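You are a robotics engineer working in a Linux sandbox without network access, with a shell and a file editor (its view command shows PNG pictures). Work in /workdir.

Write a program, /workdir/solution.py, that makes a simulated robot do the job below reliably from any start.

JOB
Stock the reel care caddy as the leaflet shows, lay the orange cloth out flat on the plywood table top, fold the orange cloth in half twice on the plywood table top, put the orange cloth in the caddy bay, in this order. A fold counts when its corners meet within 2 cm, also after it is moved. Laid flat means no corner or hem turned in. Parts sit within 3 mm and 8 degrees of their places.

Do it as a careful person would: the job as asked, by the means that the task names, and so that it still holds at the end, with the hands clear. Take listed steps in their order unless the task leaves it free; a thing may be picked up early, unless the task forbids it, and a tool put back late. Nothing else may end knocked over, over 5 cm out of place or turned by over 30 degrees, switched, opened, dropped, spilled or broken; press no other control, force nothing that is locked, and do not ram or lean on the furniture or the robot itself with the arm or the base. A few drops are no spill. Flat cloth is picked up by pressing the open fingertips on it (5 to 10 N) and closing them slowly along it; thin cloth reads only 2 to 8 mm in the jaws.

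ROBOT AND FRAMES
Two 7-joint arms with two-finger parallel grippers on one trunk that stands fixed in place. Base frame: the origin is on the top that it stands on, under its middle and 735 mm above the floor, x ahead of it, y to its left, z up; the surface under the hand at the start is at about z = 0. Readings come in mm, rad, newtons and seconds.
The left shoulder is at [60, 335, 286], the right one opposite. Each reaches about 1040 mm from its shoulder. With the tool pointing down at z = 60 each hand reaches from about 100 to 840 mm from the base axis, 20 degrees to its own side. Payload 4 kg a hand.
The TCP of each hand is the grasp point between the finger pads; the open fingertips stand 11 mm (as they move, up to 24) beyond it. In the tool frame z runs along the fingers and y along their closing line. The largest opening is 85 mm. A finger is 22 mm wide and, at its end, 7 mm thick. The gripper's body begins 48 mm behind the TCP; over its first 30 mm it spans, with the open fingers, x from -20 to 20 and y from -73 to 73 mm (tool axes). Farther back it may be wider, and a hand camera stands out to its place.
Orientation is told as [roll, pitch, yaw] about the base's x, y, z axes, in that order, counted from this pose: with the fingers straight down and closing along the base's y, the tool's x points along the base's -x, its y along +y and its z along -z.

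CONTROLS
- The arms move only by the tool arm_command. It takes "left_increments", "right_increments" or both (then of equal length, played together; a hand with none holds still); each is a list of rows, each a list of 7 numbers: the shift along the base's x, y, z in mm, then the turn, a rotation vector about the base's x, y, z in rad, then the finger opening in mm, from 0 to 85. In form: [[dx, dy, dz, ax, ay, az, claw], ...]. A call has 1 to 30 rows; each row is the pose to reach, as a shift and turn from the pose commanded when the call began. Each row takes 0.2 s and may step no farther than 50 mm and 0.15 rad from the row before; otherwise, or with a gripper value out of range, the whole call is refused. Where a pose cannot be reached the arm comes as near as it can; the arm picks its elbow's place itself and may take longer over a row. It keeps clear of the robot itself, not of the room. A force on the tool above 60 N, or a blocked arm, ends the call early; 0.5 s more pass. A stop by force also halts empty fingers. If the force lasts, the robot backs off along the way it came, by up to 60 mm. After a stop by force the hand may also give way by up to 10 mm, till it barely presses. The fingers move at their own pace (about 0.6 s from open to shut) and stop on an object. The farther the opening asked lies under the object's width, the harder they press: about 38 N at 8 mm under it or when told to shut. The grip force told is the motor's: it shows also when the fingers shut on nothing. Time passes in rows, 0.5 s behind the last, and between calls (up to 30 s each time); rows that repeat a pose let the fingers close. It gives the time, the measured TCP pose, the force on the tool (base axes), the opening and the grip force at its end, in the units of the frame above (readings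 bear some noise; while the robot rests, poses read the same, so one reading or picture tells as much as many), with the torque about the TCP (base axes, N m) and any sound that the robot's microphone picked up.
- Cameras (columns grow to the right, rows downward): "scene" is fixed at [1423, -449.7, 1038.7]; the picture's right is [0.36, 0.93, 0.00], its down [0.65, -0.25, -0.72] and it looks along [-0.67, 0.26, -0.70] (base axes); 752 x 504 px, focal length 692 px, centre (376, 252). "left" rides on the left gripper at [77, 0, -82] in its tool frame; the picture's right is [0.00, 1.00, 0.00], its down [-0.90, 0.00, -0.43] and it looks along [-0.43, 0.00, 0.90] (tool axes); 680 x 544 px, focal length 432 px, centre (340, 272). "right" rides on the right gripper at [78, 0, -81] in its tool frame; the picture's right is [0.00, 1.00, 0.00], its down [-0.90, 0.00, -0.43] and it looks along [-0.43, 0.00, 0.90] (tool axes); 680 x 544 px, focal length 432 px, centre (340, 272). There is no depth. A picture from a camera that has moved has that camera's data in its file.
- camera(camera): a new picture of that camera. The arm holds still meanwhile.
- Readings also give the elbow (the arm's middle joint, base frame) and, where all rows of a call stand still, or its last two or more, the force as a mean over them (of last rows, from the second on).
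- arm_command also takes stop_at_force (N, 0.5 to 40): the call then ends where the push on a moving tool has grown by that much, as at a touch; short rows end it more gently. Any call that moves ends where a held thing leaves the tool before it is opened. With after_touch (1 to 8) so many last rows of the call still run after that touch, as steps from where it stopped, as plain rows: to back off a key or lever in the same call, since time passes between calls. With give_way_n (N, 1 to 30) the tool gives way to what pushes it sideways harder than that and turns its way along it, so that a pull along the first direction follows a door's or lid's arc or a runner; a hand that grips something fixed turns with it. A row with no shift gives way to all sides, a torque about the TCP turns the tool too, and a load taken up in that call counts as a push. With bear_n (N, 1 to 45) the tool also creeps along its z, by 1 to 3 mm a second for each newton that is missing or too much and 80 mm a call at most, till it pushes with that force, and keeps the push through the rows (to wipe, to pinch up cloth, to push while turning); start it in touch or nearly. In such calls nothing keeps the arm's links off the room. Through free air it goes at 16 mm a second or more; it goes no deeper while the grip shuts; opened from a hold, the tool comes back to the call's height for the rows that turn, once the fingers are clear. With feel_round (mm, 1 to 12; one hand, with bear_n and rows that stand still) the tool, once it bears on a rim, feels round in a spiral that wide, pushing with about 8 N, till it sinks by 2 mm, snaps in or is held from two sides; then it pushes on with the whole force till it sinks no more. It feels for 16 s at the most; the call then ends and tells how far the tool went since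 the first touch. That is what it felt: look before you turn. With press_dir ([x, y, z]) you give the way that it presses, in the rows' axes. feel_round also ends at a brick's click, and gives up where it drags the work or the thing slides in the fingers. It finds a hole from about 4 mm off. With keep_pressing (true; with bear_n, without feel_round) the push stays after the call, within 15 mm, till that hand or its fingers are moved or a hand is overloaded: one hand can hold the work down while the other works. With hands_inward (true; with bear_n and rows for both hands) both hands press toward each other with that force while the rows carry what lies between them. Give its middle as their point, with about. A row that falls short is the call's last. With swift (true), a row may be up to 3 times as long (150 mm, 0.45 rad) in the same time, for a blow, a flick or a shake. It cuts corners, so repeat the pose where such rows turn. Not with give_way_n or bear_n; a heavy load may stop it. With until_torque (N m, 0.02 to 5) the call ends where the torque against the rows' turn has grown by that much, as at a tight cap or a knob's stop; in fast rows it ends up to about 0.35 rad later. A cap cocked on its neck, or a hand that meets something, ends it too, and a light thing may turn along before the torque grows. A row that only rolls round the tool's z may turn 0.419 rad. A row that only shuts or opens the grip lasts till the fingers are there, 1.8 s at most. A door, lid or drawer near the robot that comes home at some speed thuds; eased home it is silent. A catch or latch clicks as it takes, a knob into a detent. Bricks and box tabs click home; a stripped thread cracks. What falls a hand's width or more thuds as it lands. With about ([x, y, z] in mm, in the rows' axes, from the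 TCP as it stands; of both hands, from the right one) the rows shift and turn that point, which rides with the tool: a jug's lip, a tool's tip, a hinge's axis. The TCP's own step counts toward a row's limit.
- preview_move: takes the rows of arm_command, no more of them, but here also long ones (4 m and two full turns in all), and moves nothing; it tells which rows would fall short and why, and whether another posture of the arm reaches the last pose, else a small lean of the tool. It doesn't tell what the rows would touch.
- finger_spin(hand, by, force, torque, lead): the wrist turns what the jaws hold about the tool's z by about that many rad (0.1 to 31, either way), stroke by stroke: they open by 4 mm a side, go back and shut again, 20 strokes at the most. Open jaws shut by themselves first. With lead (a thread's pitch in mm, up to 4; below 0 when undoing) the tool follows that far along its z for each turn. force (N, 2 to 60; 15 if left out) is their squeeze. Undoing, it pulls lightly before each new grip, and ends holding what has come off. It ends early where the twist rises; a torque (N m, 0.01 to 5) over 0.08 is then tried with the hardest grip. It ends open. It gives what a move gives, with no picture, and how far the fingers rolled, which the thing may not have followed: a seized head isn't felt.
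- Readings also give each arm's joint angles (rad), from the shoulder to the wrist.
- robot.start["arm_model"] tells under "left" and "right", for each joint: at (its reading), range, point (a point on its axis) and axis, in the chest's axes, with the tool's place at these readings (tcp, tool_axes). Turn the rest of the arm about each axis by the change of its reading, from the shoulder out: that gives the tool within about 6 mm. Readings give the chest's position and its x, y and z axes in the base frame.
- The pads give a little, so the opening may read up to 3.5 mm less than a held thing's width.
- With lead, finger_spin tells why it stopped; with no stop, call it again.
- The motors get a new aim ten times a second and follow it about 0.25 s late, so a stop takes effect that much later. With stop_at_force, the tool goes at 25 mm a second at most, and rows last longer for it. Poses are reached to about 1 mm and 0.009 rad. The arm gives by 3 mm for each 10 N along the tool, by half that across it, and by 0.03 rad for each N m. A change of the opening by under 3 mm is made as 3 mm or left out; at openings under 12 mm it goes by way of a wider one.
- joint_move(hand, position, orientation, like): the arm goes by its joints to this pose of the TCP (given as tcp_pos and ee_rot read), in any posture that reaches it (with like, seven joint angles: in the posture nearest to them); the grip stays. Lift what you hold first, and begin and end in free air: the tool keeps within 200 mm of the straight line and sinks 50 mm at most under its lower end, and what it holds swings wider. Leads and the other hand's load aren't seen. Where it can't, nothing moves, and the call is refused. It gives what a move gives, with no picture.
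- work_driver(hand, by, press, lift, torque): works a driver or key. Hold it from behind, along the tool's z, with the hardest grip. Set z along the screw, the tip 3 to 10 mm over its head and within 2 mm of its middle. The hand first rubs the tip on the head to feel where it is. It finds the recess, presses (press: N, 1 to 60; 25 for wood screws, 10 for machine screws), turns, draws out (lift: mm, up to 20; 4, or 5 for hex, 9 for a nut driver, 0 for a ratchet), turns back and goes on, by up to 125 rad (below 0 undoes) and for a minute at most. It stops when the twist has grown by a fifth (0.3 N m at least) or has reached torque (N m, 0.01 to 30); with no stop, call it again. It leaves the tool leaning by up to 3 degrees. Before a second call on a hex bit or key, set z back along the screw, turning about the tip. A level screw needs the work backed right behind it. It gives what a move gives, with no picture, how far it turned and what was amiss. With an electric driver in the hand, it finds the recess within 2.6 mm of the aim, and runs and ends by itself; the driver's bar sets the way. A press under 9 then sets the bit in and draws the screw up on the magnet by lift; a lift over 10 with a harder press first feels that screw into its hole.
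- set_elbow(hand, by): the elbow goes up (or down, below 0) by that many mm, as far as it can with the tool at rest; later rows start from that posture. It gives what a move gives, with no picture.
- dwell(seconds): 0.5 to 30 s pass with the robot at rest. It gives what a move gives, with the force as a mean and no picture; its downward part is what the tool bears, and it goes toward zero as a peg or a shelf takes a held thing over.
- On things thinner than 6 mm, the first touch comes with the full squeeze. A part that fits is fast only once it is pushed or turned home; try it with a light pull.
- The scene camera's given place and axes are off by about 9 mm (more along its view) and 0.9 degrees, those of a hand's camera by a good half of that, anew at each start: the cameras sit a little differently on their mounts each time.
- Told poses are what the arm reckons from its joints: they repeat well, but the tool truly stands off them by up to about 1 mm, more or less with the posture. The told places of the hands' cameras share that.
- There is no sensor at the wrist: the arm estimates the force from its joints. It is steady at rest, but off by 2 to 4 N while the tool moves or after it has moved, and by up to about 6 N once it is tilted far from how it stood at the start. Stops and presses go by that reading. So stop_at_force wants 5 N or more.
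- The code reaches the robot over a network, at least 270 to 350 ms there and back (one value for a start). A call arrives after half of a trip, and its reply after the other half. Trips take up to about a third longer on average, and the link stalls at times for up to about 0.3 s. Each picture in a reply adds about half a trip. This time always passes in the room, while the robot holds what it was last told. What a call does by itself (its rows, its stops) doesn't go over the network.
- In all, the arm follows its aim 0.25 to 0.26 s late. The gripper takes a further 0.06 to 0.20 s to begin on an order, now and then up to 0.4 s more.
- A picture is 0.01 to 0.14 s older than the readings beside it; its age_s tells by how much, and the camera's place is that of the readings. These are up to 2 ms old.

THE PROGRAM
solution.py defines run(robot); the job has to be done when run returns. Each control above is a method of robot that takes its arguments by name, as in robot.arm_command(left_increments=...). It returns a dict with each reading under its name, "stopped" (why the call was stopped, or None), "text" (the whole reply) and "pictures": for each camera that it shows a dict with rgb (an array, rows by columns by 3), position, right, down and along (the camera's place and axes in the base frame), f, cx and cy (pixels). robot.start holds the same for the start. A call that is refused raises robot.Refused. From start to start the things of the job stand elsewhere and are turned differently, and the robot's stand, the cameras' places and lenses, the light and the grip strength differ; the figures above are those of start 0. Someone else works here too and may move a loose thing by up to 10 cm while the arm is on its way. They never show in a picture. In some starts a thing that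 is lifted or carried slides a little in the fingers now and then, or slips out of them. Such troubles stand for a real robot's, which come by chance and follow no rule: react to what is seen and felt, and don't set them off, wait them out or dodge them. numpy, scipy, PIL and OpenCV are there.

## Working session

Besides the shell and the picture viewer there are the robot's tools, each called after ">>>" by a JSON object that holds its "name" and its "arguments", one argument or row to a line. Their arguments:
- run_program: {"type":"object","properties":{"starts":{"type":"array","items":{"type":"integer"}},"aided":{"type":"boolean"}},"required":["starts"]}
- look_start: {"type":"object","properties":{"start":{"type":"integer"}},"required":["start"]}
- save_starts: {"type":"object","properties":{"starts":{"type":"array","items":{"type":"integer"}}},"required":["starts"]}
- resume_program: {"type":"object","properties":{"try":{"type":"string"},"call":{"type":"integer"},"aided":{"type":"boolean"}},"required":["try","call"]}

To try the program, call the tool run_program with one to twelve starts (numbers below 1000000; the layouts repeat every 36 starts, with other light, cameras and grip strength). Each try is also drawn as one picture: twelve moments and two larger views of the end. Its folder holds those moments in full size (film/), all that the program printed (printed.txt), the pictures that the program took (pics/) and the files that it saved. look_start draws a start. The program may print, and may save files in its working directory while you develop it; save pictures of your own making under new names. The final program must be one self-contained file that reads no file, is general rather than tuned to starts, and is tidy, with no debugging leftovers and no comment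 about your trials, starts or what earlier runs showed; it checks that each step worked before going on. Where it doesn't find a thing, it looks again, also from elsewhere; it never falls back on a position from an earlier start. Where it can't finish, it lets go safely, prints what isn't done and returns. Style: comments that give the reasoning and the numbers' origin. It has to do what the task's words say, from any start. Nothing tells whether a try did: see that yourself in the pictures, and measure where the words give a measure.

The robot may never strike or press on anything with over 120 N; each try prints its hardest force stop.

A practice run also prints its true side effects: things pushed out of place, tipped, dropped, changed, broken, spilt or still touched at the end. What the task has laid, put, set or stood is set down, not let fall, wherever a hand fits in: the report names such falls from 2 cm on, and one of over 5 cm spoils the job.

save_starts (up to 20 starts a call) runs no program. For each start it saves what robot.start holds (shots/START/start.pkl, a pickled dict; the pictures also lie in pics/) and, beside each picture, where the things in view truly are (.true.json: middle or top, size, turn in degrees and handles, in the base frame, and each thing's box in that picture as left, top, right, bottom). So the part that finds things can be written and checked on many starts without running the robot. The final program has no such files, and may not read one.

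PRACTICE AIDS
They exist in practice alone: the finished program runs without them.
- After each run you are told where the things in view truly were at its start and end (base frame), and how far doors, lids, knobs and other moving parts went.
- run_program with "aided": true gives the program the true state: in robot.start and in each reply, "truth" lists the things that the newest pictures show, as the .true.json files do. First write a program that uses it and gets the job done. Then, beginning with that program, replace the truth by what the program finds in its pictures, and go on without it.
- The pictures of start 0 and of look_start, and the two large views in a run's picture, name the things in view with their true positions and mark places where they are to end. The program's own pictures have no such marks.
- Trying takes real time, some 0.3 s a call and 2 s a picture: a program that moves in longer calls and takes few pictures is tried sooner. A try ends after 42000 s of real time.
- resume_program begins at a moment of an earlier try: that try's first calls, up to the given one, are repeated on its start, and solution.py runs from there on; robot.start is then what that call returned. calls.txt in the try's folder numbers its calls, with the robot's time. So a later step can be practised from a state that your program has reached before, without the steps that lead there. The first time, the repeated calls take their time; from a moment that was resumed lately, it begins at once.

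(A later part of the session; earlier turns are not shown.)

```bash
cd /workdir; cat src/75_plan.py src/80_cloth.py src/90_run.py
```

```text
# ------------------------------------------------------------- planning with the cloth

PINCH = 36.0            # opening that gathers enough cloth to hold, and no more
CARRY = 32.0            # TCP height at which the shut fingertips skim the table

# Where the held line comes to rest: its middle, its heading, and the way the cloth trails.
Lane = namedtuple("Lane", "middle heading trail")


def fingertip(pose):
    """The spot that the shut fingers pinch: of leaning ones it is toward their lower edge."""
    x, _, z = axes_of(pose).T
    return pose[:3] + 24 * z - 8 * np.clip(x[2] / 0.15, -1, 1) * x


def tips_at(point, facing, lean, opening=0.0):
    pose = pose_at(point, facing, lean, opening)
    return changed(pose, by=point - fingertip(pose))


def pinch_poses(bench, hand, point, closing):
    """(cost, pose) of pinches there. Both fingertips must touch, so it leans only across them."""
    for facing in (closing - np.pi / 2, closing + np.pi / 2):
        twist = wrap(facing - heading(outward(hand, point)))
        for lean in np.radians([0, 8, -8, 16, -16, 24, -24, 32, -32, 40, -40]) * (abs(twist) < 2.2):
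            pose = tips_at(point, facing, toward(facing) * lean, PINCH)
            pose[2] = point[2] + tip_drop(pose)
            if can_take(hand, pose) and bench.clearance(hand, pose) > 4:
                yield 3 * lean ** 2 + 0.03 * twist ** 2, pose


def pinch_pairs(bench, first, second):
    """(cost, poses by hand), cheapest first, for two lists of (cost, point, closing)."""
    pairs = []
    for hands in (HANDS, HANDS[::-1]):
        options = [sorted(((cost + extra, pose) for cost, point, closing in spots
                           if dist(point[:2], SHOULDER[hand][:2]) < 940
                           for extra, pose in pinch_poses(bench, hand, point, closing)),
                          key=lambda option: option[0])[:14]
                   for hand, spots in zip(hands, (first, second))]
        pairs += [(a[0] + b[0], dict(zip(hands, (a[1], b[1]))))
                  for a, b in itertools.product(*options)]
    for cost, poses in sorted(pairs, key=lambda pair: pair[0]):
        if gap_between(poses) > 10:
            yield cost, poses


def corner_spots(outline, corner):
    """(cost, point, closing) of pinches near the tip that have both fingertips on the cloth."""
    points = grid(corner.point, (60, 60), 3, corner.point[2]).reshape(-1, 3)
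    spots = []
    for closing in heading(corner.inward) + np.radians(np.arange(0, 180, 22.5)):
        pads = np.array([toward(closing) * s * (PINCH / 2 + 5) + toward(closing + np.pi / 2) * t
                         for s in (-1, 0, 1) for t in (-9, 9)])
        good = points[(outline.inside(points[:, None] + pads) > 1.5).all(1)]
        if len(good):
            away = np.linalg.norm(good - corner.point, axis=1)
            spots.append((away.min() / 30, good[away.argmin()], closing))
    return spots


class Hold:
    """The hands on the cloth as one rigid frame: it turns as a whole, so nothing is twisted."""

    def __init__(self, poses):
        self.hands = list(poses)
        tips = np.array([fingertip(pose) for pose in poses.values()])
        self.middle, self.span = at(tips.mean(0), 0), dist(tips[0, :2], tips[-1, :2])
        self.heading = heading(tips[-1] - tips[0]) if self.span else poses[self.hands[0]][3]
        self.facings = [pose[3] - self.heading for pose in poses.values()]
        # Hands that are close together keep leaning apart; any other lean is only for reach.
        self.leans = [pose[4:6] @ toward(self.heading)[:2] * (0 < self.span < 220)
                      for pose in poses.values()]

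    def poses(self, middle, angle, lean=np.zeros(3), opening=0.0):
        """The hands' poses with the pinches' middle there and their line at that heading."""
        poses = {}
        for hand, side, facing, apart in zip(self.hands, (-0.5, 0.5), self.facings, self.leans):
            point = middle + toward(angle) * side * self.span
            for extra in np.arange(0, 1.3, 0.04):
                pose = tips_at(point, angle + facing,
                               lean + toward(angle) * apart + outward(hand, point) * extra, opening)
                if dist(pose[:3] - WRIST_BACK * axes_of(pose)[:, 2], SHOULDER[hand]) <= LONGEST:
                    break
            poses[hand] = pose
        return poses


def workable(bench, poses, margin=8):
    return (all(can_take(hand, pose) and bench.clearance(hand, pose) > margin
                for hand, pose in poses.items()) and (len(poses) < 2 or gap_between(poses) > 6))


def laying(lane, length):
    """Where the pinches' middle passes: down at 45 degrees, so the hem trails from its first
    touch, and then a short drag that pulls the cloth straight."""
    return [lane.middle + lane.trail * back + UP * up
            for back, up in ((length + 40, length + 25), (length / 2 + 35, length / 2 + 20),
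                             (40, 22), (15, 10), (0, 6))]


def lanes(bench, hold, sides, length, width):
    """Lanes where cloth of that size, trailing to one of these sides, comes to lie on the free
    top; those first that leave it within easy reach of both arms."""
    middles = bench.cells[::3, ::3].reshape(-1, 3)
    middles = middles[bench.room_at(middles) > 25]
    border = np.array([(a, b) for a in np.linspace(-0.5, 0.5, 7) for b in np.linspace(0, 1, 7)])
    found = []
    for turned, (side, extra) in itertools.product(np.radians(np.arange(-90, 91, 10)), sides):
        along = toward(hold.heading + turned)
        trail = np.cross(UP, along) * side
        room = bench.room_at(middles[:, None] + border[:, :1] * width * along
                             + (border[:, 1:] * (length + 35) - 20) * trail).min(1)
        cost = extra + 0.25 * abs(turned) + np.maximum(45 - room, 0) / 40
        for hand, end in zip(hold.hands, (-0.5, 0.5)):
            for back, easy in ((0, 700), (length + 40, 800)):
                point = middles + along * end * hold.span + trail * back
                cost = cost + (np.maximum(np.linalg.norm((point - SHOULDER[hand])[:, :2], axis=1)
                                          - easy, 0) / 150) ** 2
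        for hand in HANDS:
            cost = cost + np.linalg.norm((middles + trail * length / 2 - SHOULDER[hand])[:, :2],
                                         axis=1) ** 4 / 700 ** 4
        found += [(cost[k], Lane(middles[k], hold.heading + turned, trail))
                  for k in np.argsort(cost + 100 * (room < 15))[:12] if room[k] >= 15]
    for cost, lane in sorted(found, key=lambda entry: entry[0])[:250]:
        way = laying(lane, length)
        midway = hold.poses((way[0] + at(hold.middle, way[0][2])) / 2,
                            (lane.heading + hold.heading) / 2)
        if (all(workable(bench, hold.poses(p, lane.heading)) for p in (way[-1], way[0], way[1]))
                and workable(bench, midway)):
            yield cost, lane


def fold_pinches(bench, quad, count=1):
    """Pinch pairs at both ends of a line that halves the longer sides, closing across it."""
    pairs = []
    for k in (0, 1):
        a, b, c, d = np.roll(quad, k, 0)
        if dist(a, b) > 0.75 * dist(b, c):
            ends = (a + b) / 2, (c + d) / 2
            inward = unit(ends[1] - ends[0])
            pairs += itertools.islice(pinch_pairs(
                bench, *([(0, end + inward * s * INSET, heading(inward) + np.pi / 2)]
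                         for end, s in zip(ends, (1, -1)))), count)
    return sorted(pairs, key=lambda pair: pair[0])


def fold_cost(bench, quad):
    return min([cost for cost, _ in fold_pinches(bench, quad)], default=4.0)


def laid_quad(lane, length, width, ahead=0.0):
    """The corners of cloth that was laid in the lane and reaches so far ahead of the pinches."""
    return np.array([lane.middle + toward(lane.heading) * a * width / 2 + lane.trail * (b - ahead)
                     for a, b in ((-1, 0), (1, 0), (1, length), (-1, length))])


INSET = 18.0


# ------------------------------------------------------------------ handling the cloth

VARIANT = dict(release="plain", fold_release="plain")


class Folding:
    """Spreads the cloth, folds it twice and lays it in the bay."""

    def __init__(self, rig, bench):
        self.rig, self.bench, self.spot = rig, bench, None
        self.chance = np.random.default_rng(0)

    def look(self):
        """Look down on the cloth till a picture shows all of it; search the table if need be."""
        rig, bench = self.rig, self.bench
        spots = [to_base(bench.frame(), (u, v, 0)) for u, v in
                 ((380, 0), (380, -250), (380, 250), (0, -250), (-380, 0))]
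        spots, outline = [self.spot] * (self.spot is not None) + spots, None
        for _ in range(9):
            if not spots:
                break
            spot = spots.pop(0)
            hand = nearer_hand(spot)
            pose = overlook(hand, spot, 520 if outline is None else 600)
            if pose is None:
                continue
            if dist(rig.pose(other(hand))[:3], parking(other(hand))[:3]) > 20:
                park(rig, bench, other(hand))
            travel(rig, bench, hand, pose)
            view = rig.look(hand)
            outline = see_cloth(view, bench, hand, spot)
            if outline is not None:
                self.spot = outline.centre
                if outline.whole:
                    return outline
                spots.insert(0, outline.centre)
        raise Trouble("the cloth wasn't found")

    def holding(self, hand):
        return self.rig.opening[hand] == 0 and self.rig.width(hand) > 1.1

    def pinch(self, poses):
        """Press the open fingertips on the cloth with 7 N and close them slowly along it."""
        rig, bench = self.rig, self.bench
        # The hand that goes farther goes first, so it doesn't pass the other.
        for hand in sorted(poses, key=lambda h: -dist(poses[h][:2], SHOULDER[h][:2])):
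            if other(hand) in poses and rig.pose(other(hand))[2] > 300:
                park(rig, bench, other(hand))
            travel(rig, bench, hand, reaching(hand, changed(poses[hand], by=70 * UP)))
        for hand, pose in poses.items():
            for opening in (pose[6], pose[6] + 12):
                pose = changed(pose, opening=opening)
                rig.go(hand, changed(pose, by=22 * UP))
                rig.feel_down(hand, changed(pose, by=3 * UP), 8)
                here = rig.pose(hand)
                rig.go(hand, *[here] * 5,
                       *(changed(here, opening=opening * k) for k in (0.75, 0.5, 0.25, 0, 0)),
                       bear_n=7, press_dir=[0, 0, -1])
                rig.go(hand, changed(rig.pose(hand), by=8 * UP))
                if self.holding(hand):
                    break
                rig.go(hand, changed(rig.pose(hand), opening=opening))
        return [hand for hand in poses if self.holding(hand)]

    def carry(self, hold, places, step=20.0, **options):
        """Move the hold through these (middle, heading, ...) places."""
        stations = [hold.poses(*place) for place in places]
        for _ in range(3):   # a hand that loses the cloth stops the call
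            if not self.rig.move({hand: [poses[hand] for poses in stations] for hand in hold.hands},
                                 step, **options) or options:
                break
            here = self.rig.pose(hold.hands[0])
            nearest = np.argmin([dist(poses[hold.hands[0]][:3], here[:3]) for poses in stations])
            stations = stations[min(nearest + 1, len(stations) - 1):]
        hold.middle, hold.heading = places[-1][:2]

    def stretch(self, hold):
        """Move the hands apart till the cloth between them is taut."""
        rig, along, widest = self.rig, toward(hold.heading), 1.3 * SIDE
        for _ in range(8):
            hold.span = widest
            self.carry(hold, [(hold.middle, hold.heading)], stop_at_force=6)
            a, b = hold.hands
            hold.span = dist(*(fingertip(rig.pose(hand)) for hand in hold.hands))
            pull = (rig.force(a) - rig.force(b)) @ along / 2
            print("stretch", round(hold.span), round(pull, 1))
            if pull > 3 or hold.span > widest - 5 or not (self.holding(a) and self.holding(b)):
                break
        hold.span -= 4 + 2 * max(pull, 0)   # the arms give by about 1 mm a newton each
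        self.carry(hold, [(hold.middle, hold.heading)])

    def lay(self, hold, lane, length, lean=np.zeros(3)):
        way = laying(lane, length)
        turns = np.linspace(0, 1, 6)[1:]
        self.carry(hold, [(hold.middle + (way[0] - hold.middle) * t,
                           hold.heading + (lane.heading - hold.heading) * t) for t in turns])
        self.rig.wait(1.0)   # till it hangs still
        self.carry(hold, [(p, lane.heading, lean * (k > 1)) for k, p in enumerate(way)], step=16)

    def lift(self, poses, height):
        hold = Hold(poses)
        self.carry(hold, [(at(hold.middle, z), hold.heading) for z in (40, height / 2, height)])
        return hold

    def release(self, hands, opening, away=np.zeros(3)):
        rig = self.rig
        rig.move({hand: [changed(rig.pose(hand), opening=opening)] * 3 for hand in hands})
        rig.move({hand: [reaching(hand, changed(rig.pose(hand), by=by))
                         for by in (away + 15 * UP, away + 110 * UP)] for hand in hands}, 25)

    def spread_plans(self, outline):
        """Ways to hang the cloth from two tips, best first: neighbouring true corners are."""
        corners = outline.corners()
        spots = [corner_spots(outline, corner) for corner in corners]
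        pairs = []
        for (a, first), (b, second) in itertools.combinations(zip(corners, spots), 2):
            apart = dist(a.point, b.point) / SIDE
            if first and second and apart > 0.45:
                merit = a.score + b.score + min(apart, 1) - 8 * max(apart - 1.03, 0)
                pairs.append((merit + self.chance.normal(0, 0.05), first, second))
        plans = []
        for merit, first, second in sorted(pairs, key=lambda pair: -pair[0]):
            if plans and merit < max(plan[0] for plan in plans):
                break
            for cost, poses in itertools.islice(pinch_pairs(self.bench, first, second), 2):
                hold = Hold(poses)
                body = (outline.centre - hold.middle) @ toward(hold.heading + np.pi / 2)
                hold.span, hold.leans = SIDE - 50, [0, 0]
                # Laid to the side that it lay on, it doesn't turn over at the pinches.
                sides = [(np.sign(body), 0), (-np.sign(body), min(abs(body) / 30, 3))]
                for extra, lane in itertools.islice(lanes(self.bench, hold, sides, SIDE - 15, SIDE), 50):
                    extra += fold_cost(self.bench, laid_quad(lane, SIDE, SIDE, 15))
                    plans.append((merit - 0.1 * (cost - 1.6 + 0.5 * max(extra - 2, 0)), poses, lane))
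        return sorted(plans, key=lambda plan: -plan[0])

    def spread_once(self, outline):
        rig, bench, plans = self.rig, self.bench, self.spread_plans(outline)
        print("plans", [(round(p[0], 2), [fingertip(q).round() for q in p[1].values()], p[2]) for p in plans[:1]])
        if not plans:
            return self.drag(outline)
        _, poses, lane = plans[0]
        hands = self.pinch(poses)
        if len(hands) < 2:
            return self.release(poses, PINCH)
        hold = self.lift(poses, 200)
        middle = (hold.middle + lane.middle + lane.trail * SIDE / 2) / 2
        self.carry(hold, [(at(middle, 350), (hold.heading + lane.heading) / 2)])
        if all(map(self.holding, hands)):
            self.stretch(hold)
        hold.leans = [0, 0]
        self.lay(hold, lane, SIDE - 15)
        if VARIANT["release"] == "wipe":
            ways = {}
            for hand in hands:
                here = rig.pose(hand)
                out = axes_of(here)[:, 1] * (axes_of(here)[:, 1] @ unit(
                    unit(at(here[:3] - lane.middle, 0)) - 0.5 * lane.trail))
                ways[hand] = [here] * 4 + [changed(here, opening=48 * k, by=at(out, 0) * 24 * k)
                                           for k in (0.3, 0.5, 0.75, 1, 1)]
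            rig.move(ways, bear_n=5, press_dir=[0, 0, -1])
            self.release(hands, 48)
        else:
            self.release(hands, PINCH)
        self.spot = lane.middle + lane.trail * (SIDE / 2 - 15)

    def drag(self, outline):
        """With one hand, hang the cloth from a tip and lay it where both arms reach it."""
        options = [(cost + extra - 3 * corner.score, hand, pose)
                   for corner in outline.corners() for hand in HANDS
                   for cost, point, closing in corner_spots(outline, corner)
                   for extra, pose in pinch_poses(self.bench, hand, point, closing)]
        for _, hand, pose in sorted(options, key=lambda option: option[0])[:8]:
            for _, lane in lanes(self.bench, Hold({hand: pose}), [(1, 0), (-1, 0)], 1.15 * SIDE, 160):
                print("drag", hand, pose, lane)
                park(self.rig, self.bench, other(hand))
                if self.pinch({hand: pose}):
                    self.lay(self.lift({hand: pose}, 1.15 * SIDE), lane, 1.15 * SIDE)
                    self.spot = lane.middle + lane.trail * SIDE / 2
                return self.release([hand], PINCH)
        raise Trouble("the cloth lies where no hand can pinch it")

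    def fold(self, outline, then):
        """Lift the cloth by the line that halves it, so that it hangs double, and lay it down."""
        quad, plans = outline.quad(), []
        for cost, poses in fold_pinches(self.bench, quad, 3):
            hold = Hold(poses)
            width = np.ptp(quad @ toward(hold.heading))
            for extra, lane in itertools.islice(
                    lanes(self.bench, hold, [(1, 0), (-1, 0)], SIDE / 2, width), 12):
                plans.append((cost + extra + then(laid_quad(lane, SIDE / 2, width, 10)), poses, lane))
        if not plans:
            return False
        cost, poses, lane = min(plans, key=lambda plan: plan[0])
        print("fold", round(cost, 2), poses, lane)
        if len(self.pinch(poses)) == 2:
            lean = lane.trail * 0.55 * (VARIANT["fold_release"] == "lean")
            self.lay(self.lift(poses, SIDE / 2 + 25), lane, SIDE / 2, lean)
            self.spot = lane.middle + lane.trail * SIDE / 4
            if VARIANT["fold_release"] == "lean":
                self.release(poses, 14, -20 * lane.trail)
                return True
        self.release(poses, 24)
        return True


def run(robot):
    rig = Rig(robot)
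    bench = survey(rig)
    Stocking(rig, bench).stock()
    for hand in HANDS:
        park(rig, bench, hand)
```

```bash
cd /workdir; cat src/60_stock.py; cat dev/hook.py dev/lab.py dev/x2.py dev/x3.py dev/build.sh dev/res.sh
```

```text
# ---------------------------------------------------------------------------- stocking

SURE = 0.33             # likeness: a container in plain view gives over 0.4, other things under 0.3
GRIP_HEIGHT = 48.0      # TCP over the foot: the fingertips clear the rack, the palm the caps
HOVER = 80.0            # over the grip: the fingertips pass over all caps

Grip = namedtuple("Grip", "merit room pose")


def hole_of(part, caddy, z=HOLE_Z):
    return to_base(caddy, (HOLE_U[part.hole], HOLE_V, z))


def in_its_hole(view, maps, part, caddy):
    """Whether the picture shows the container upright and fully down in its own hole."""
    rim = hole_of(part, caddy, RACK_Z)
    down = sharpen(view, maps, sunk(part, RACK_Z - HOLE_Z), rim, UP)
    on_top = sharpen(view, maps, part, rim, UP)
    return down.score > max(0.28, on_top.score) and dist(down.foot, rim) < 3.5


def finger_balls(pose):
    """The two fingers and their links as centres and radii."""
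    balls = np.array([[0, side * (pose[6] / 2 + out), z, r] for side in (-1, 1) for out, z, r in
                      ((4, 14, 8), (5, 0, 10), (8, -15, 12), (20, -35, 17))])
    return pose[:3] + balls[:, :3] @ axes_of(pose).T, balls[:, 3]


def in_tool(pose, sighting):
    """The sighting in the tool frame, once the pads have centred the container between them."""
    R = axes_of(pose)
    return Sighting((sighting.foot - pose[:3]) @ R * [1, 0, 1],
                    unit(sighting.axis @ R * [1, 0, 1]), sighting.score)


def upright(held, foot, facing, opening):
    """The pose that has the held container upright with its foot there."""
    pose = pose_at(foot, facing, toward(facing) * np.arctan2(held.axis[0], -held.axis[2]), opening)
    return changed(pose, by=-axes_of(pose) @ held.foot)


class Stocking:
    """Stands the containers in their holes, one after the other."""

    def __init__(self, rig, bench):
        self.rig, self.bench = rig, bench
        self.seen = {}        # by hole: the last sighting of each container that is still out
        self.seated = set()
        self.refuted = []     # (hole, foot) of sightings that a close look didn't bear out

    def hand_for(self, *points):
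        """The arm on the bay's side works clear of the leaflet; it is taken if it reaches."""
        def strain(hand):
            spans = [dist(p[:2], SHOULDER[hand][:2]) for p in points]
            behind = from_base(self.bench.frame(), SHOULDER[hand])[1] > 0
            return max(0, max(spans) - 690, SHORTEST - min(spans)) + behind

        return min(HANDS, key=strain)

    def look(self, hand):
        view = self.rig.look(hand)
        return view, paint_maps(view, self.bench.white[hand])

    def missing(self):
        return [part for part in PARTS if part.hole not in self.seated | set(self.seen)]

    def known(self):
        return {hole: Sighting(hole_of(PARTS[hole], self.bench.frame()), UP, 1.0)
                for hole in self.seated} | self.seen

    def gap(self, part, centres, radii):
        """How far these balls keep off the other containers, each taken as a chain of balls."""
        balls = [[0, 0, -1000, 0]]
        for hole, (foot, axis, _) in self.known().items():
            r, height = PARTS[hole].radius, height_of(PARTS[hole])
            if hole != part.hole:
                balls += [[*(foot + axis * s), r] for s in np.linspace(r / 2, height - r / 2, 9)]
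        balls = np.array(balls)
        return (np.linalg.norm(centres[:, None] - balls[:, :3], axis=2)
                - balls[:, 3] - radii[:, None]).min()

    def spot_all(self, hand, centre):
        """Note where one new picture shows the containers that are missing."""
        view, maps = self.look(hand)
        self.bench.follow_caddy(hand, view)
        caddy = self.bench.caddy[hand]
        rests = places(caddy, centre, 200, 3.0)
        rests = rests[np.where(rests[:, 2] > 0, True, self.bench.room_at(rests) > 10)]
        for hole, sighting in self.known().items():
            blank_out(view, maps, PARTS[hole], sighting)
        # The black and the white one come last: the others' caps and labels look like them.
        for part in sorted(self.missing(), key=lambda p: p.bands[0][2] in ("black", "white")):
            here = rests
            for foot in (foot for hole, foot in self.refuted if hole == part.hole):
                here = here[np.linalg.norm(here - foot, axis=1) > 25]
            sighting = find_standing(view, maps, part, here)
            if sighting.score < 0.45:
                if in_its_hole(view, maps, part, caddy):
                    self.seated.add(part.hole)
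                    continue
                sighting = max(sighting, find_lying(view, maps, part, here), key=lambda s: s.score)
            if sighting.score > SURE:
                self.seen[part.hole] = sighting
                blank_out(view, maps, part, sighting)

    def search(self):
        """Look at the bay from several sides, then round the caddy, till all containers show."""
        self.seen = {}
        for u, v in ((0, -26), (0, 90), (0, -230), (240, 0), (-240, 0)):
            spot = to_base(self.bench.frame(), (u, v, 0))
            hand = self.hand_for(spot)
            park(self.rig, self.bench, other(hand))
            for turned in (-1.1, 1.1, 0, -1.9, 1.9):
                # From 70 mm beyond the spot the camera looks back at it and sees things' sides.
                beyond = 70 * toward(heading(outward(hand, spot)) + turned)
                pose = above(hand, at(spot + beyond, 290), turned)
                if can_take(hand, pose) and self.bench.clearance(hand, pose) > 20:
                    travel(self.rig, self.bench, hand, pose)
                    self.spot_all(hand, spot)
                if not self.missing():
                    return
        self.refuted = []

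    def top_grips(self, hand, part, foot):
        """Grips from above; closing across the rack's line is best, as so it goes in the hole."""
        along = self.bench.caddy[hand][2]
        for angle in np.radians(np.arange(-90, 91, 15)):
            pose = reaching(hand, pose_at(foot + UP * GRIP_HEIGHT, along + angle,
                                          opening=2 * part.radius + 23))
            if can_take(hand, pose):
                room = min(self.gap(part, *finger_balls(pose)),
                           self.bench.clearance(hand, pose) + 10, 6)
                yield Grip(room - abs(angle), room, pose)

    def side_grips(self, hand, part, sighting):
        """Grips across a fallen container, with the fingers leaning toward its foot."""
        caddy, (foot, axis, _) = self.bench.caddy[hand], sighting
        along, body = unit(at(axis, 0)), [z for z, r, _ in part.bands if r == part.radius][-1]
        across = np.cross(UP, along)
        for lean, back, s, aside in itertools.product(
                np.radians([45, 35, 25, 15]), (0, np.pi), (min(body - 10, 42), 26), (0, -7, 7)):
            point = foot + axis * s
            pose = pose_at(point + across * aside, heading(along) + back, -along * lean,
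                           2 * part.radius + 21)
            pose[:3] -= 10 * axes_of(pose)[:, 2]
            # The shut fingertips stay 2 mm off whatever lies under them.
            tips = [point + across * (aside + side * (part.radius + out))
                    for side in (-1, 1) for out in (12, 18)]
            lowest = floor_under(caddy, np.array(tips)).max() + 2
            raised = max(0, lowest + tip_drop(changed(pose, opening=2 * part.radius)) - pose[2])
            pose[2] += raised
            if can_take(hand, pose) and lowest < point[2] + part.radius / 3:
                balls = [np.concatenate(pair) for pair in
                         zip(finger_balls(pose), (b[1:] for b in arm_balls(hand, pose)))]
                room = min(self.gap(part, *balls), self.bench.clearance(hand, pose) + 22, 8)
                yield Grip(room + 4 * lean - 0.2 * raised - 0.1 * abs(aside) + 0.05 * s, room, pose)

    def best_grip(self, hand, part, sighting):
        grips = (self.top_grips(hand, part, sighting.foot) if sighting.axis[2] == 1
                 else self.side_grips(hand, part, sighting))
        return max(grips, key=lambda grip: grip.merit, default=Grip(-np.inf, -np.inf, None))

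    def close_on(self, hand, part):
        rig, width = self.rig, 2 * part.radius
        # 5 mm under its width presses with about 20 N: enough, and no harm to a thin tube.
        rig.go(hand, *(changed(rig.pose(hand), opening=width + d) for d in (5, -5)))
        return self.holds(hand, part)

    def holds(self, hand, part):
        return (self.rig.read[hand + "_grip_force"] > 8
                and abs(self.rig.width(hand) - 2 * part.radius) < 4)

    def let_go(self, hand, part):
        rig = self.rig
        here = changed(rig.pose(hand), opening=max(rig.opening[hand], 2 * part.radius + 13))
        rig.go(hand, here)
        back = here[:3] - axes_of(here)[:, 2] * HOVER   # out along the fingers
        rig.go(hand, reaching(hand, pose_at(back, here[3], here[4:6], here[6])))

    def look_at_grip(self, hand, part, held):
        view, maps = self.look(hand)
        return view, find_in_grip(view, maps, part, self.rig.pose(hand), held)

    def stand_at(self, hand, part, held, foot, facing):
        """Carry what is held over the caps to that place, set it down upright and let go."""
        rig, opening = self.rig, self.rig.opening[hand]
        high = upright(held, at(foot, TALLEST + 25), facing, opening)
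        rig.go(hand, changed(rig.pose(hand), z=max(high[2], 190)), high, step=25)
        if self.holds(hand, part):
            held = self.look_at_grip(hand, part, held)[1]
            rig.go(hand, upright(held, foot + 20 * UP, facing, opening), step=25)
            rig.feel_down(hand, upright(held, foot - 6 * UP, facing, opening), 6)
        self.let_go(hand, part)

    def take(self, hand, part):
        """Grip the standing container; gives its sighting in the tool frame, or None."""
        rig, foot = self.rig, self.seen[part.hole].foot
        grip = self.best_grip(hand, part, self.seen[part.hole]).pose
        # Someone may move it at any time: look from above, and again from between the fingers.
        # From 20 mm aside the camera sees enough of even the squat jar's side.
        hover = changed(grip, opening=WIDE, by=UP * HOVER + 20 * toward(grip[3]))
        travel(rig, self.bench, hand, reaching(hand, hover))
        sighting = find_standing(*self.look(hand), part, places(self.bench.caddy[hand], foot, 21, 2))
        if sighting.score < SURE:
            self.refuted.append((part.hole, foot))
            return None
        self.seen[part.hole], grip = sighting, changed(grip, by=sighting.foot - foot)
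        rig.go(hand, reaching(hand, changed(grip, by=UP * HOVER)))
        if rig.feel_down(hand, grip, 8):
            sighting = sharpen(*self.look(hand), part, sighting.foot, UP)
            # The palm hides the cap now, so the likeness is lower.
            if sighting.score > 0.2 and self.close_on(hand, part):
                return in_tool(rig.pose(hand), sighting)
        self.let_go(hand, part)
        return None

    def low_way(self, part, start):
        """A way for the foot, just over the rack, between the others to its hole; or None."""
        caddy = self.bench.frame()
        across = toward(caddy[2] + np.pi / 2) * (part.radius + 4)
        outline = np.array([UP * 10, UP * 30, UP * 45 + across, UP * 45 - across])
        radii = np.array([part.radius, part.radius, 13, 13])

        def room(way):
            points = np.concatenate([np.linspace(a, b, 16) for a, b in zip(way, way[1:])])
            return self.gap(part, (points[:, None] + outline).reshape(-1, 3), np.tile(radii, 48))

        # Over to a lane that runs along the rack, down that lane, and square to the hole.
        end = HOLE_U[part.hole]
        ways = [np.vstack([start, to_base(caddy, [[u, v, z], [end, v, z], [end, HOLE_V, z]])])
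                for u, v, z in grid((0, 20), (130, 70), 10, start[2]).reshape(-1, 3)]
        best = max(ways, key=lambda way: min(room(way), 8) - 0.01 * sum(map(dist, way, way[1:])))
        return best if room(best) > 3 else None

    def carry(self, hand, part, held):
        """Bring the container over its hole, the foot 14 mm over the rim."""
        rig, caddy, grip = self.rig, self.bench.caddy[hand], self.rig.pose(hand)
        start, end, way = self.seen[part.hole].foot, hole_of(part, caddy, RACK_Z + 14), None
        # Carried low it has little way to fall; otherwise it goes over all the caps.
        if abs(wrap(caddy[2] - grip[3])) < 0.1 and not self.missing() and start[2] == BAY_Z:
            way = self.low_way(part, at(start, end[2]))
        if way is not None:
            rig.go(hand, *(upright(held, p, caddy[2], grip[6]) for p in way), stop_at_force=10)
        if way is None or dist(rig.pose(hand)[:3], upright(held, end, caddy[2], 0)[:3]) > 5:
            high = upright(held, at(end, max(TALLEST, start[2]) + 22), caddy[2], grip[6])
            if self.holds(hand, part):
                rig.go(hand, changed(rig.pose(hand), z=high[2]), high,
                       upright(held, end + 10 * UP, caddy[2], grip[6]), step=25)

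    def insert(self, hand, part, held):
        """Lower the container into its hole and let go; gives None then, else how it is held."""
        rig, opening = self.rig, self.rig.opening[hand]
        for attempt in range(3):
            if not self.holds(hand, part):
                break
            # It may have slid on the way, and the caddy stands loose: look at both.
            view, held = self.look_at_grip(hand, part, held)
            if not self.bench.check_caddy(hand, view):
                break
            caddy = self.bench.caddy[hand]
            over, down = (upright(held, hole_of(part, caddy, z), caddy[2], opening)
                          for z in (RACK_Z + 5, HOLE_Z - 8))
            rig.go(hand, changed(over, z=max(over[2], rig.pose(hand)[2])))
            rig.go(hand, over, down, stop_at_force=6)
            if attempt and rig.pose(hand)[2] > down[2] + 14 and self.holds(hand, part):
                rig.go(hand, rig.pose(hand), bear_n=8, feel_round=3)
                rig.go(hand, changed(rig.pose(hand), z=down[2]), stop_at_force=6)
            if rig.pose(hand)[2] < down[2] + 14:   # on the rim it would be 28 mm short
                self.let_go(hand, part)
                return None
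            rig.go(hand, changed(rig.pose(hand), z=over[2] + 8))
        return held

    def seat(self, hand, part):
        rig, bench, held = self.rig, self.bench, self.take(hand, part)
        if held is None:
            return
        self.refuted, facing = [], rig.pose(hand)[3]
        self.carry(hand, part, held)
        held = self.insert(hand, part, held)
        if held is None:
            rig.go(hand, changed(rig.pose(hand), opening=WIDE, by=15 * toward(bench.caddy[hand][2])))
            view, maps = self.look(hand)
            if bench.check_caddy(hand, view) and in_its_hole(view, maps, part, bench.caddy[hand]):
< truncated lines 285-406 >
..., (str, int, bool, np.bool_, type(None))): return str(x)
    return '.'
def trace(owner, name, args=True):
    f = owner[name] if isinstance(owner, dict) else getattr(owner, name)
    def g(*a, **k):
        t = time.process_time(); r = f(*a, **k)
        print('%s(%s) -> %s [%.1fs]' % (name, ', '.join(x for x in map(_show, a) if x not in ('.', 'arr')) if args else '', _show(r), time.process_time() - t)); return r
    owner.__setitem__(name, g) if isinstance(owner, dict) else setattr(owner, name, g)
for _n in ('find_in_grip', 'fit_freely', 'find_standing', 'find_lying', 'in_its_hole'): trace(globals(), _n)
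for _n in ('take', 'insert', 'stand_at'): trace(Stocking, _n)
_fr = fit_rack
def fit_rack(view, pose, free_height=False):
    r = _fr(view, pose, free_height); print('fit_rack %.2f' % r[0], np.round((r[1] - pose) * [1, 1, 100], 2)); return r
# ======================= lab helpers (aided, resumed)
def lab_start(robot, run='009'):
    start = int(os.getcwd().split('start')[-1]); rig = Rig(robot); bench = load_state(rig, f'/workdir/runs/{run}_start{start}/state.pkl'); save_state(rig, bench)
    rig.wait(0.5)
    for h in HANDS: rig.opening[h] = 0.0 if rig.width(h) < 9 else float(min(85, round(rig.width(h))))
    return rig, bench
def truth(tag, cam='scene'):
    PROXY.camera(camera=cam); t = PROXY.truth.get('orange cloth'); o = np.array(t['own_corners'])
    print('TRUTH' if cam != 'scene' else 'truth', tag, 'open', t['lies_open'], 'top', t.get('top_z'), o.astype(int).tolist(), 'sides', np.linalg.norm(o - np.roll(o, 1, 0), axis=1).round(), 'diag', round(dist(o[0], o[2])), round(dist(o[1], o[3])))
    return o
def lab_pose(hand, point, closing, opening, lean=None):
    best = None
    for facing in (closing - np.pi / 2, closing + np.pi / 2):
        twist = wrap(facing - heading(outward(hand, point)))
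        for l in ([lean] if lean is not None else np.radians([0, 8, -8, 16, -16, 24, -24, 32, -32, 40, -40])):
            pose = tips_at(at(point, 1), facing, toward(facing) * l if lean is None else l, opening); pose[2] = 1 + tip_drop(pose)
            c = 3 * np.sum(np.square(l)) + 0.03 * twist ** 2 + 100 * (not can_take(hand, pose))
            if best is None or c < best[0]: best = c, pose
    return best[1]
def lab_pinch(rig, bench, hand, pose, force=7, shift=np.zeros(3), steps=6, settle=5):
    if dist(rig.pose(hand)[:2], pose[:2]) > 250: travel(rig, bench, hand, reaching(hand, changed(pose, by=70 * UP)))
    else: rig.go(hand, changed(rig.pose(hand), z=max(rig.pose(hand)[2], 70)), reaching(hand, changed(pose, by=45 * UP)))
    rig.go(hand, changed(pose, by=15 * UP), changed(pose, by=3 * UP), step=12)
    here = rig.pose(hand)
    rig.go(hand, *[here] * settle, *(changed(here, opening=pose[6] * (1 - k), by=shift * k) for k in list(np.linspace(0, 1, steps + 1)[1:]) + [1, 1]), bear_n=force, press_dir=[0, 0, -1])
    w0 = rig.width(hand); rig.go(hand, changed(rig.pose(hand), by=8 * UP))
    print('PINCH', hand, 'opening', pose[6], 'force', force, 'w', w0, rig.width(hand))
def lab_unpinch(rig, hand, opening, shift=np.zeros(3), force=5):
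    here = rig.pose(hand)
    rig.go(hand, *[here] * 4, *(changed(here, opening=opening * k, by=shift * k) for k in (0.2, 0.4, 0.6, 0.8, 1, 1)), bear_n=force, press_dir=[0, 0, -1])
    rig.go(hand, changed(rig.pose(hand), by=40 * UP))
def lab_lay(rig, bench, hand, end, trail, length, turn_by=0.0, lean=0.0, rel=30, floor=0.0):
    hold = Hold({hand: rig.pose(hand)}); F = Folding(rig, bench)
    F.carry(hold, [(at(hold.middle, z), hold.heading) for z in (40, length / 2, length + 25)])
    way = [p + floor * UP for p in laying(Lane(at(end, 0), 0, trail), length)]; h0 = hold.heading; m0 = hold.middle
    F.carry(hold, [(m0 + (way[0] - m0) * t, h0 + turn_by * t) for t in np.linspace(0, 1, 6)[1:]]); rig.wait(1.0); truth('hang'); print('w', rig.width(hand))
    F.carry(hold, [(p, hold.heading, trail * lean * (k > 1)) for k, p in enumerate(way)], step=16); truth('laid', hand)
    F.release([hand], rel, -12 * trail)
def lab_look(rig, bench, hand, spot, tag):
    travel(rig, bench, hand, overlook(hand, spot, 420)); o = truth(tag, hand)
    print('spread of corners', max(dist(a, b) for a in o for b in o)); return o, see_cloth(View(PROXY.last, rig.mount[hand]), bench, hand, spot)
def lab_pair(p, q, closing, opening, apart):
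    """poses for both hands at p (left) and q (right), leaning apart"""
    d = unit(at(q - p, 0)); poses = {}
    for hand, point, s in (('left', p, 1), ('right', q, -1)):
        best = None
        for facing in (closing - np.pi / 2, closing + np.pi / 2):
            tw = abs(wrap(facing - heading(outward(hand, point))))
            if best is None or tw < best[0]: best = tw, facing
        pose = tips_at(at(point, 1), best[1], d * s * apart, opening); pose[2] = 1 + tip_drop(pose); poses[hand] = pose
    return poses
def lab_lay2(rig, bench, end, trail, length, turn_by=0.0, lean=0.0, rel=30, floor=0.0, poses=None):
    hold = Hold(poses or {h: rig.pose(h) for h in HANDS}); F = Folding(rig, bench)
    F.carry(hold, [(at(hold.middle, z), hold.heading) for z in (40, length / 2, length + 25)])
    way = [p + floor * UP for p in laying(Lane(at(end, 0), 0, trail), length)]; h0 = hold.heading; m0 = hold.middle
    F.carry(hold, [(m0 + (way[0] - m0) * t, h0 + turn_by * t) for t in np.linspace(0, 1, 6)[1:]]); rig.wait(1.0); truth('hang'); print('w', rig.width('left'), rig.width('right'))
    F.carry(hold, [(p, hold.heading, trail * lean * (k > 1)) for k, p in enumerate(way)], step=16); truth('laid', 'right')
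    F.release(HANDS, rel, -12 * trail)
def lab_touch(rig, bench, poses):
    for hand, pose in poses.items():
        if dist(rig.pose(hand)[:2], pose[:2]) > 150: travel(rig, bench, hand, reaching(hand, changed(pose, by=70 * UP)))
    rig.move({h: [changed(p, by=45 * UP), changed(p, by=18 * UP)] for h, p in poses.items()})
    rig.move({h: [changed(p, by=3 * UP)] for h, p in poses.items()}, 8)
def lab_pinch2(rig, bench, poses, force=8):
    lab_touch(rig, bench, poses)
    rig.move({h: [rig.pose(h)] * 5 + [changed(rig.pose(h), opening=p[6] * k) for k in (0.85, 0.7, 0.55, 0.4, 0.25, 0, 0, 0)] for h, p in poses.items()}, bear_n=force, press_dir=[0, 0, -1])
    w = [rig.width(h) for h in poses]; rig.move({h: [changed(rig.pose(h), by=10 * UP)] for h in poses}); print('PINCH', w, [rig.width(h) for h in poses])
def lab_wipe(rig, hands, opening, force=5, shift=np.zeros(3)):
    ways = {}
    for h in hands:
        here = rig.pose(h); ways[h] = [here] * 4
        for k in list(np.linspace(0, 1, 9)[1:]) + [1, 1]:
            p = changed(here, opening=opening * k, by=shift * k); ways[h].append(changed(p, by=UP * (tip_drop(p) - tip_drop(here))))
    rig.move(ways, bear_n=force, press_dir=[0, 0, -1])
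    rig.move({h: [reaching(h, changed(rig.pose(h), by=z * UP)) for z in (20, 90)] for h in hands}, 25)
def lab_hang_lay(rig, bench, poses, end, trail, length, drag, low=8, back=0, turn_by=0.0):
    hold = Hold(poses); F = Folding(rig, bench); end = at(end, 0)
    F.carry(hold, [(at(hold.middle, z), hold.heading) for z in (40, length / 2, length + 25)])
    way = [end + trail * (b - back) + UP * u for b, u in ((length + drag + 15, length + 20), (length + drag / 2 - 15, length - 30), (drag / 2 + 25, 40), (15, low + 4), (0, low))]
    if back: way.append(end + 3 * UP)
    h0 = hold.heading; m0 = hold.middle
    F.carry(hold, [(m0 + (way[0] - m0) * t, h0 + turn_by * t) for t in np.linspace(0, 1, 6)[1:]]); rig.wait(0.5); truth('hang'); print('w', [rig.width(h) for h in poses])
    F.carry(hold, [(p, hold.heading) for p in way], step=18); truth('laid', 'right')
    return F
def lab_slide(rig, bench, poses, by, turn_by=0.0, force=4):
    lab_touch(rig, bench, poses); ways = {}
    for h in poses:
        here = rig.pose(h); ways[h] = [here] * 4 + [changed(here, by=by) + [0, 0, 0, turn_by, 0, 0, 0]]
    rig.move(ways, 10, bear_n=force, press_dir=[0, 0, -1])
    rig.move({h: [reaching(h, changed(rig.pose(h), by=z * UP)) for z in (20, 70)] for h in poses}, 25)
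def tip_pose(point, facing, lean, opening):
    pose = pose_at(point, facing, lean, opening); return changed(pose, by=-24 * axes_of(pose)[:, 2])
def lab_take_faces(rig, bench, hand, point, d, facing, lean=1.1, opening=50):
    """fingertips close on point (on the table's level), coming level along d"""
    way = [tip_pose(point - d * b + UP * z, facing, d * lean, opening) for b, z in ((75, 90), (70, 0), (20, -2), (4, -2))]
    print('NOTE can take', [can_take(hand, p) for p in way])
    travel(rig, bench, hand, way[0]); rig.go(hand, *way[1:], step=20); PROXY.camera(camera=hand)
    rig.go(hand, *[tip_pose(point + UP * 3, facing, d * lean, o) for o in (30, 15, 0, 0, 0)]); print('PINCH faces', rig.width(hand), rig.force(hand))
def lab_flip(rig, hand, S, T, facing, lean0, lean1, low=12):
    d = unit(T - S); D = dist(S, T); way = []
    for k in np.linspace(0, 1, 13)[1:]:
        s = D / 2 * (1 - np.cos(np.pi * k)); z = 0.47 * (min(s, D - s) + D / 2 * np.sin(np.pi * k))
        way.append(tip_pose(S + d * s + UP * (z + low * k), facing, lean0 + (lean1 - lean0) * min(k * 1.25, 1), 0))
    print('NOTE can take', [can_take(hand, p) for p in way])
    rig.go(hand, *way[:6], step=18); truth('mid'); rig.go(hand, *way[6:10], step=18); truth('late'); rig.go(hand, *way[10:], step=12); truth('down'); print('w', rig.width(hand))
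    here = changed(way[-1], opening=26); rig.go(hand, here, here, here, changed(here, by=d * 25 + UP * 18), changed(here, by=d * 40 + UP * 90), step=15)
def lab_roll(rig, hand, S, T, f0, f1, lean, low=10):
    d = unit(T - S); D = dist(S, T); way = []
    for k in np.linspace(0, 1, 13)[1:]:
        s = D / 2 * (1 - np.cos(np.pi * k)); z = 0.47 * (min(s, D - s) + D / 2 * np.sin(np.pi * k))
        way.append(tip_pose(S + d * s + UP * (z + low * k), f0 + (f1 - f0) * np.interp(k, [0, 0.25, 0.6, 1], [0, 0.3, 0.5, 1]), lean, 0))
    rig.go(hand, *way[:6], step=18); truth('mid'); rig.go(hand, *way[6:10], step=18); truth('late'); rig.go(hand, *way[10:], step=12); truth('down'); print('w', rig.width(hand))
    out = -unit(at(lean, 0)); here = changed(way[-1], opening=14, by=4 * UP); rig.go(hand, here, here, here, changed(here, by=out * 45), changed(here, by=out * 60 + UP * 100), step=12)
def lab_slide(rig, bench, poses, by, turn_by=0.0, force=6):
    lab_touch(rig, bench, poses); ways = {}
    for h in poses:
        here = rig.pose(h); ways[h] = [here] * 7 + [changed(here, by=by) + [0, 0, 0, turn_by, 0, 0, 0]] * 2
    rig.move(ways, 10, bear_n=force, press_dir=[0, 0, -1]); print('NOTE slide', ways[h][-1], rig.pose(h))
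    rig.move({h: [reaching(h, changed(rig.pose(h), by=z * UP)) for z in (20, 70)] for h in poses}, 25)
def lab_edge_pinch(rig, bench, hand, edge, inward, opening, gap=6, force=8):
    pose = lab_pose(hand, edge + inward * (opening / 2 - gap), heading(inward), opening, np.zeros(3)); lab_touch(rig, bench, {hand: pose}); here = rig.pose(hand)
    rig.go(hand, *[here] * 6, *(changed(here, opening=opening * (1 - k), by=inward * opening / 2 * k + UP * (tip_drop(changed(here, opening=opening * (1 - k))) - tip_drop(here))) for k in list(np.linspace(0, 1, 11)[1:]) + [1, 1, 1]), bear_n=force, press_dir=[0, 0, -1])
    w = rig.width(hand); rig.go(hand, changed(rig.pose(hand), by=10 * UP)); print('PINCH edge', w, rig.width(hand)); PROXY.camera(camera=hand)
    return changed(pose, by=inward * opening / 2, opening=0) + [0, 0, tip_drop(changed(pose, opening=0)) - tip_drop(pose), 0, 0, 0, 0]
def truth_cloth(tag, ol=None):
    t = PROXY.truth.get('orange cloth'); o = np.array(t['own_corners'])
    print('TRUTH', tag, 'open', t['lies_open'], 'top', t.get('top_z'), o.astype(int).tolist(), 'sides', np.linalg.norm(o - np.roll(o, 1, 0), axis=1).round(), 'diag', round(dist(o[0], o[2])), round(dist(o[1], o[3])))
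    if ol is not None:
        print('SEEN area %.2f' % (ol.area / SIDE ** 2), [(c.point[:2].round().astype(int).tolist(), round(float(c.score), 2), int(np.linalg.norm(o[:, :2] - c.point[:2], axis=1).min())) for c in ol.corners() if c.score > 0.1], 'quad', np.linalg.norm(ol.quad() - np.roll(ol.quad(), 1, 0), axis=1).round(1), ol.lies_as(SIDE, SIDE)[1:])
    return t, o
def spy(cls, name, before=(), after=()):
    f = getattr(cls, name)
    def g(self, *a, **k):
        for c in before: print('SPY before', name, c); PROXY.camera(camera=c)
        r = f(self, *a, **k)
        for c in after: print('SPY after', name, c); PROXY.camera(camera=c)
        return r
    setattr(cls, name, g)
spy(Folding, 'lay', before=('scene',), after=('scene', 'left', 'right'))
def quick_start(robot, run='009'):
    start = int(os.getcwd().split('start')[-1]); rig = Rig(robot); bench = load_state(rig, f'/workdir/runs/{run}_start{start}/state.pkl'); save_state(rig, bench)
    rig.move({hand: [changed(rig.pose(hand), z=450)] for hand in HANDS})
    for hand in HANDS: rig.unwind(hand)
    return start, rig, bench
def dev_run(robot):
    start, rig, bench = quick_start(robot); k = [0, 1, 2, 3, 4, 5, 6, 7, 15, 24, 31, 33].index(start)
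    VARIANT.update(release=('plain', 'wipe')[k % 2], fold_release=('plain', 'lean')[k // 2 % 2]); print(VARIANT)
    F = Folding(rig, bench)
    for n in range(5):
        ol = F.look(); t, o = truth_cloth('look%d' % n, ol)
        if np.linalg.norm(o - np.roll(o, 1, 0), axis=1).min() > 290 and ol.area > 0.92 * SIDE ** 2: break
        if n == 4: return
        F.spread_once(ol)
    F.fold(ol, lambda q: fold_cost(bench, q)); ol = F.look(); truth_cloth('fold1', ol)
    F.fold(ol, lambda q: 0); ol = F.look(); truth_cloth('fold2', ol)
def dev_run(robot):
    rig, bench = lab_start(robot); h = 'right'
    o = truth('begin'); A, B = (o[0] + o[3]) / 2, (o[1] + o[2]) / 2; a = unit(at(B - A, 0)); n = np.cross(UP, a); A = at(A, 0)
    mid = at((A + B) / 2, 0)
    poses = {'right': lab_edge_pinch(rig, bench, h, mid - n * 4 - a * 12, n, 62)}
    o = truth('pinched')
    here = poses['right'] = tips_at(fingertip(poses['right']) + 3 * UP - n * 25, poses['right'][3], n * 0.35); rig.go(h, here)
    poses['left'] = lab_pair(mid + n * 108, mid, heading(a), 44, 0.45)['left']
    print('NOTE gap', gap_between(poses)); lab_pinch2(rig, bench, {'left': poses['left']})
    lab_hang_lay(rig, bench, poses, (570, -240), a, 140, 90, low=14).release(HANDS, 40, -12 * a)
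    park(rig, bench, 'left')
    o, ol = lab_look(rig, bench, 'right', (650, -230), 'fold2')
#!/bin/bash
# build.sh [dev experiment file]: without 'final', the dev harness is appended
cd /workdir
if [ "$1" == final ]; then cat src/*.py > solution.py; else cat src/*.py dev/hook.py $@ > solution.py; fi
python3 -c "import solution" && rm -rf __pycache__ && wc -l solution.py
#!/bin/bash
# res.sh [cols w]: summary and montage of the newest run
cd /workdir; d=$(ls runs | tail -1); dev/lg.sh $d | grep -E "truth|TRUTH|PINCH|^w|STOP|Error|spread|TXT|File|NOTE"
python3 dev/crop.py ${1:-4} ${2:-400} $(ls runs/$d/c*.pkl | tail -n +${3:-2})
```

View /workdir/start0/pics/000_scene.png

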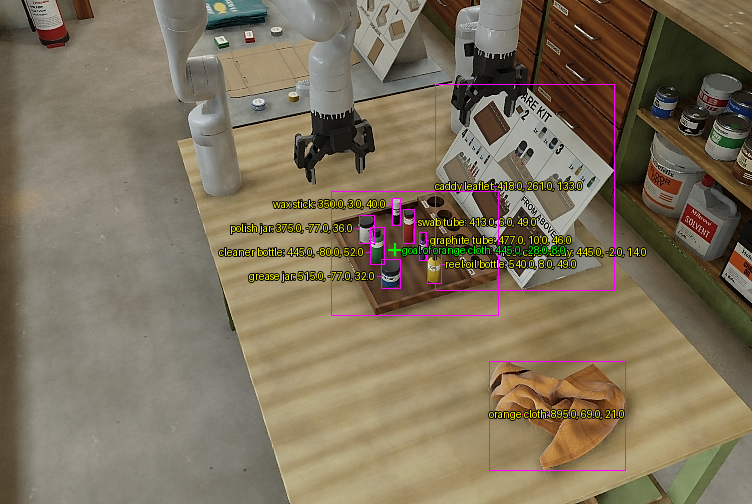

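```bash
cd /workdir; ls runs; ls shots | head -50; cat shots/0/pics/*scene*.true.json | head -150; ls runs/020*; cat runs/020*/printed.txt | tail -40
```

```text
002_start1
004_start0
005_start0
005_start2
005_start29
005_start8
006_start10
006_start13
006_start17
006_start2
006_start22
006_start29
006_start30
006_start7
007_start1
007_start3
007_start31
007_start34
007_start5
008_start0
008_start1
008_start10
008_start13
008_start15
008_start2
008_start24
008_start3
008_start31
008_start33
008_start5
008_start7
009_start0
009_start1
009_start15
009_start2
009_start24
009_start3
009_start31
009_start33
009_start4
009_start5
009_start6
009_start7
010_start0
010_start1
010_start15
010_start2
010_start24
010_start3
010_start31
010_start33
010_start4
010_start5
010_start6
010_start7
011_start24
012_start0
013_start24
014_start24
015_start24
016_start24
017_start24
018_start24
019_start24
020_start24
0
1
10
11
12
13
14
15
16
17
18
19
2
20
21
22
23
24
25
26
27
28
29
3
30
31
32
33
34
35
36
37
38
39
4
5
6
7
8
9
{"time_s": 0.0, "things": [{"name": "grease jar", "centre": [515.0, -77.0, 32.0], "size": [38.0, 38.0, 47.0], "yaw": 42.0, "tilt": 0, "foot_top_z": [8.0, 55.0], "box": [381, 259, 400, 288]}, {"name": "polish jar", "centre": [375.0, -77.0, 36.0], "size": [33.0, 33.0, 55.0], "yaw": -42.0, "tilt": 0, "foot_top_z": [8.0, 63.0], "box": [359, 215, 374, 243]}, {"name": "cleaner bottle", "centre": [445.0, -80.0, 52.0], "size": [29.0, 29.0, 87.0], "yaw": 0.0, "tilt": 0, "foot_top_z": [8.0, 95.0], "box": [370, 227, 384, 264]}, {"name": "reel oil bottle", "centre": [540.0, 8.0, 49.0], "size": [25.0, 25.0, 81.0], "yaw": 57.0, "tilt": 0, "foot_top_z": [8.0, 89.0], "box": [427, 250, 441, 283]}, {"name": "swab tube", "centre": [413.0, 6.0, 49.0], "size": [21.0, 21.0, 82.0], "yaw": -19.0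, "tilt": 0, "foot_top_z": [8.0, 90.0], "box": [403, 209, 414, 243]}, {"name": "wax stick", "centre": [350.0, 3.0, 40.0], "size": [17.0, 17.0, 64.0], "yaw": -57.0, "tilt": 0, "foot_top_z": [8.0, 72.0], "box": [392, 198, 400, 225]}, {"name": "graphite tube", "centre": [477.0, 10.0, 46.0], "size": [14.0, 14.0, 75.0], "yaw": 19.0, "tilt": 0, "foot_top_z": [8.0, 83.0], "box": [419, 232, 426, 260]}, {"name": "orange cloth", "centre": [895.0, 69.0, 21.0], "corners": [[997.0, -5.0, 10.0], [932.0, 197.0, 11.0], [840.0, 196.0, 1.0], [818.0, -8.0, 5.0]], "top_z": 70.0, "own_corners": [[830.0, -16.0, 7.0], [904.0, 41.0, 1.0], [997.0, -5.0, 10.0], [840.0, 196.0, 1.0]], "lies_open": 0.29, "box": [489, 361, 625, 470]}, {"name": "plywood table top", "top": [445.0, -2.0, 0.0], "size": [1210.0, 790.0], "yaw": 0.0}, {"name": "caddy bay", "top": [445.0, -28.0, 8.0], "size": [262.0, 202.0], "yaw": 0.0}, {"name": "caddy leaflet", "centre": [418.0, 261.0, 133.0], "size": [420.0, 193.0, 265.0], "yaw": 0.0, "tilt": 0, "foot_top_z": [0.0, 265.0], "box": [435, 84, 614, 290]}, {"name": "reel care caddy", "centre": [445.0, -2.0, 14.0], "size": [278.0, 270.0, 28.0], "yaw": 0.0, "tilt": 0, "foot_top_z": [0.0, 28.0], "box": [331, 191, 498, 315]}]}c002.pkl
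c007.pkl
c008.pkl
c018.pkl
c020.pkl
c025.pkl
calls.txt
film
film.png
log.txt
pics
printed.txt
solution.py
state.pkl
```

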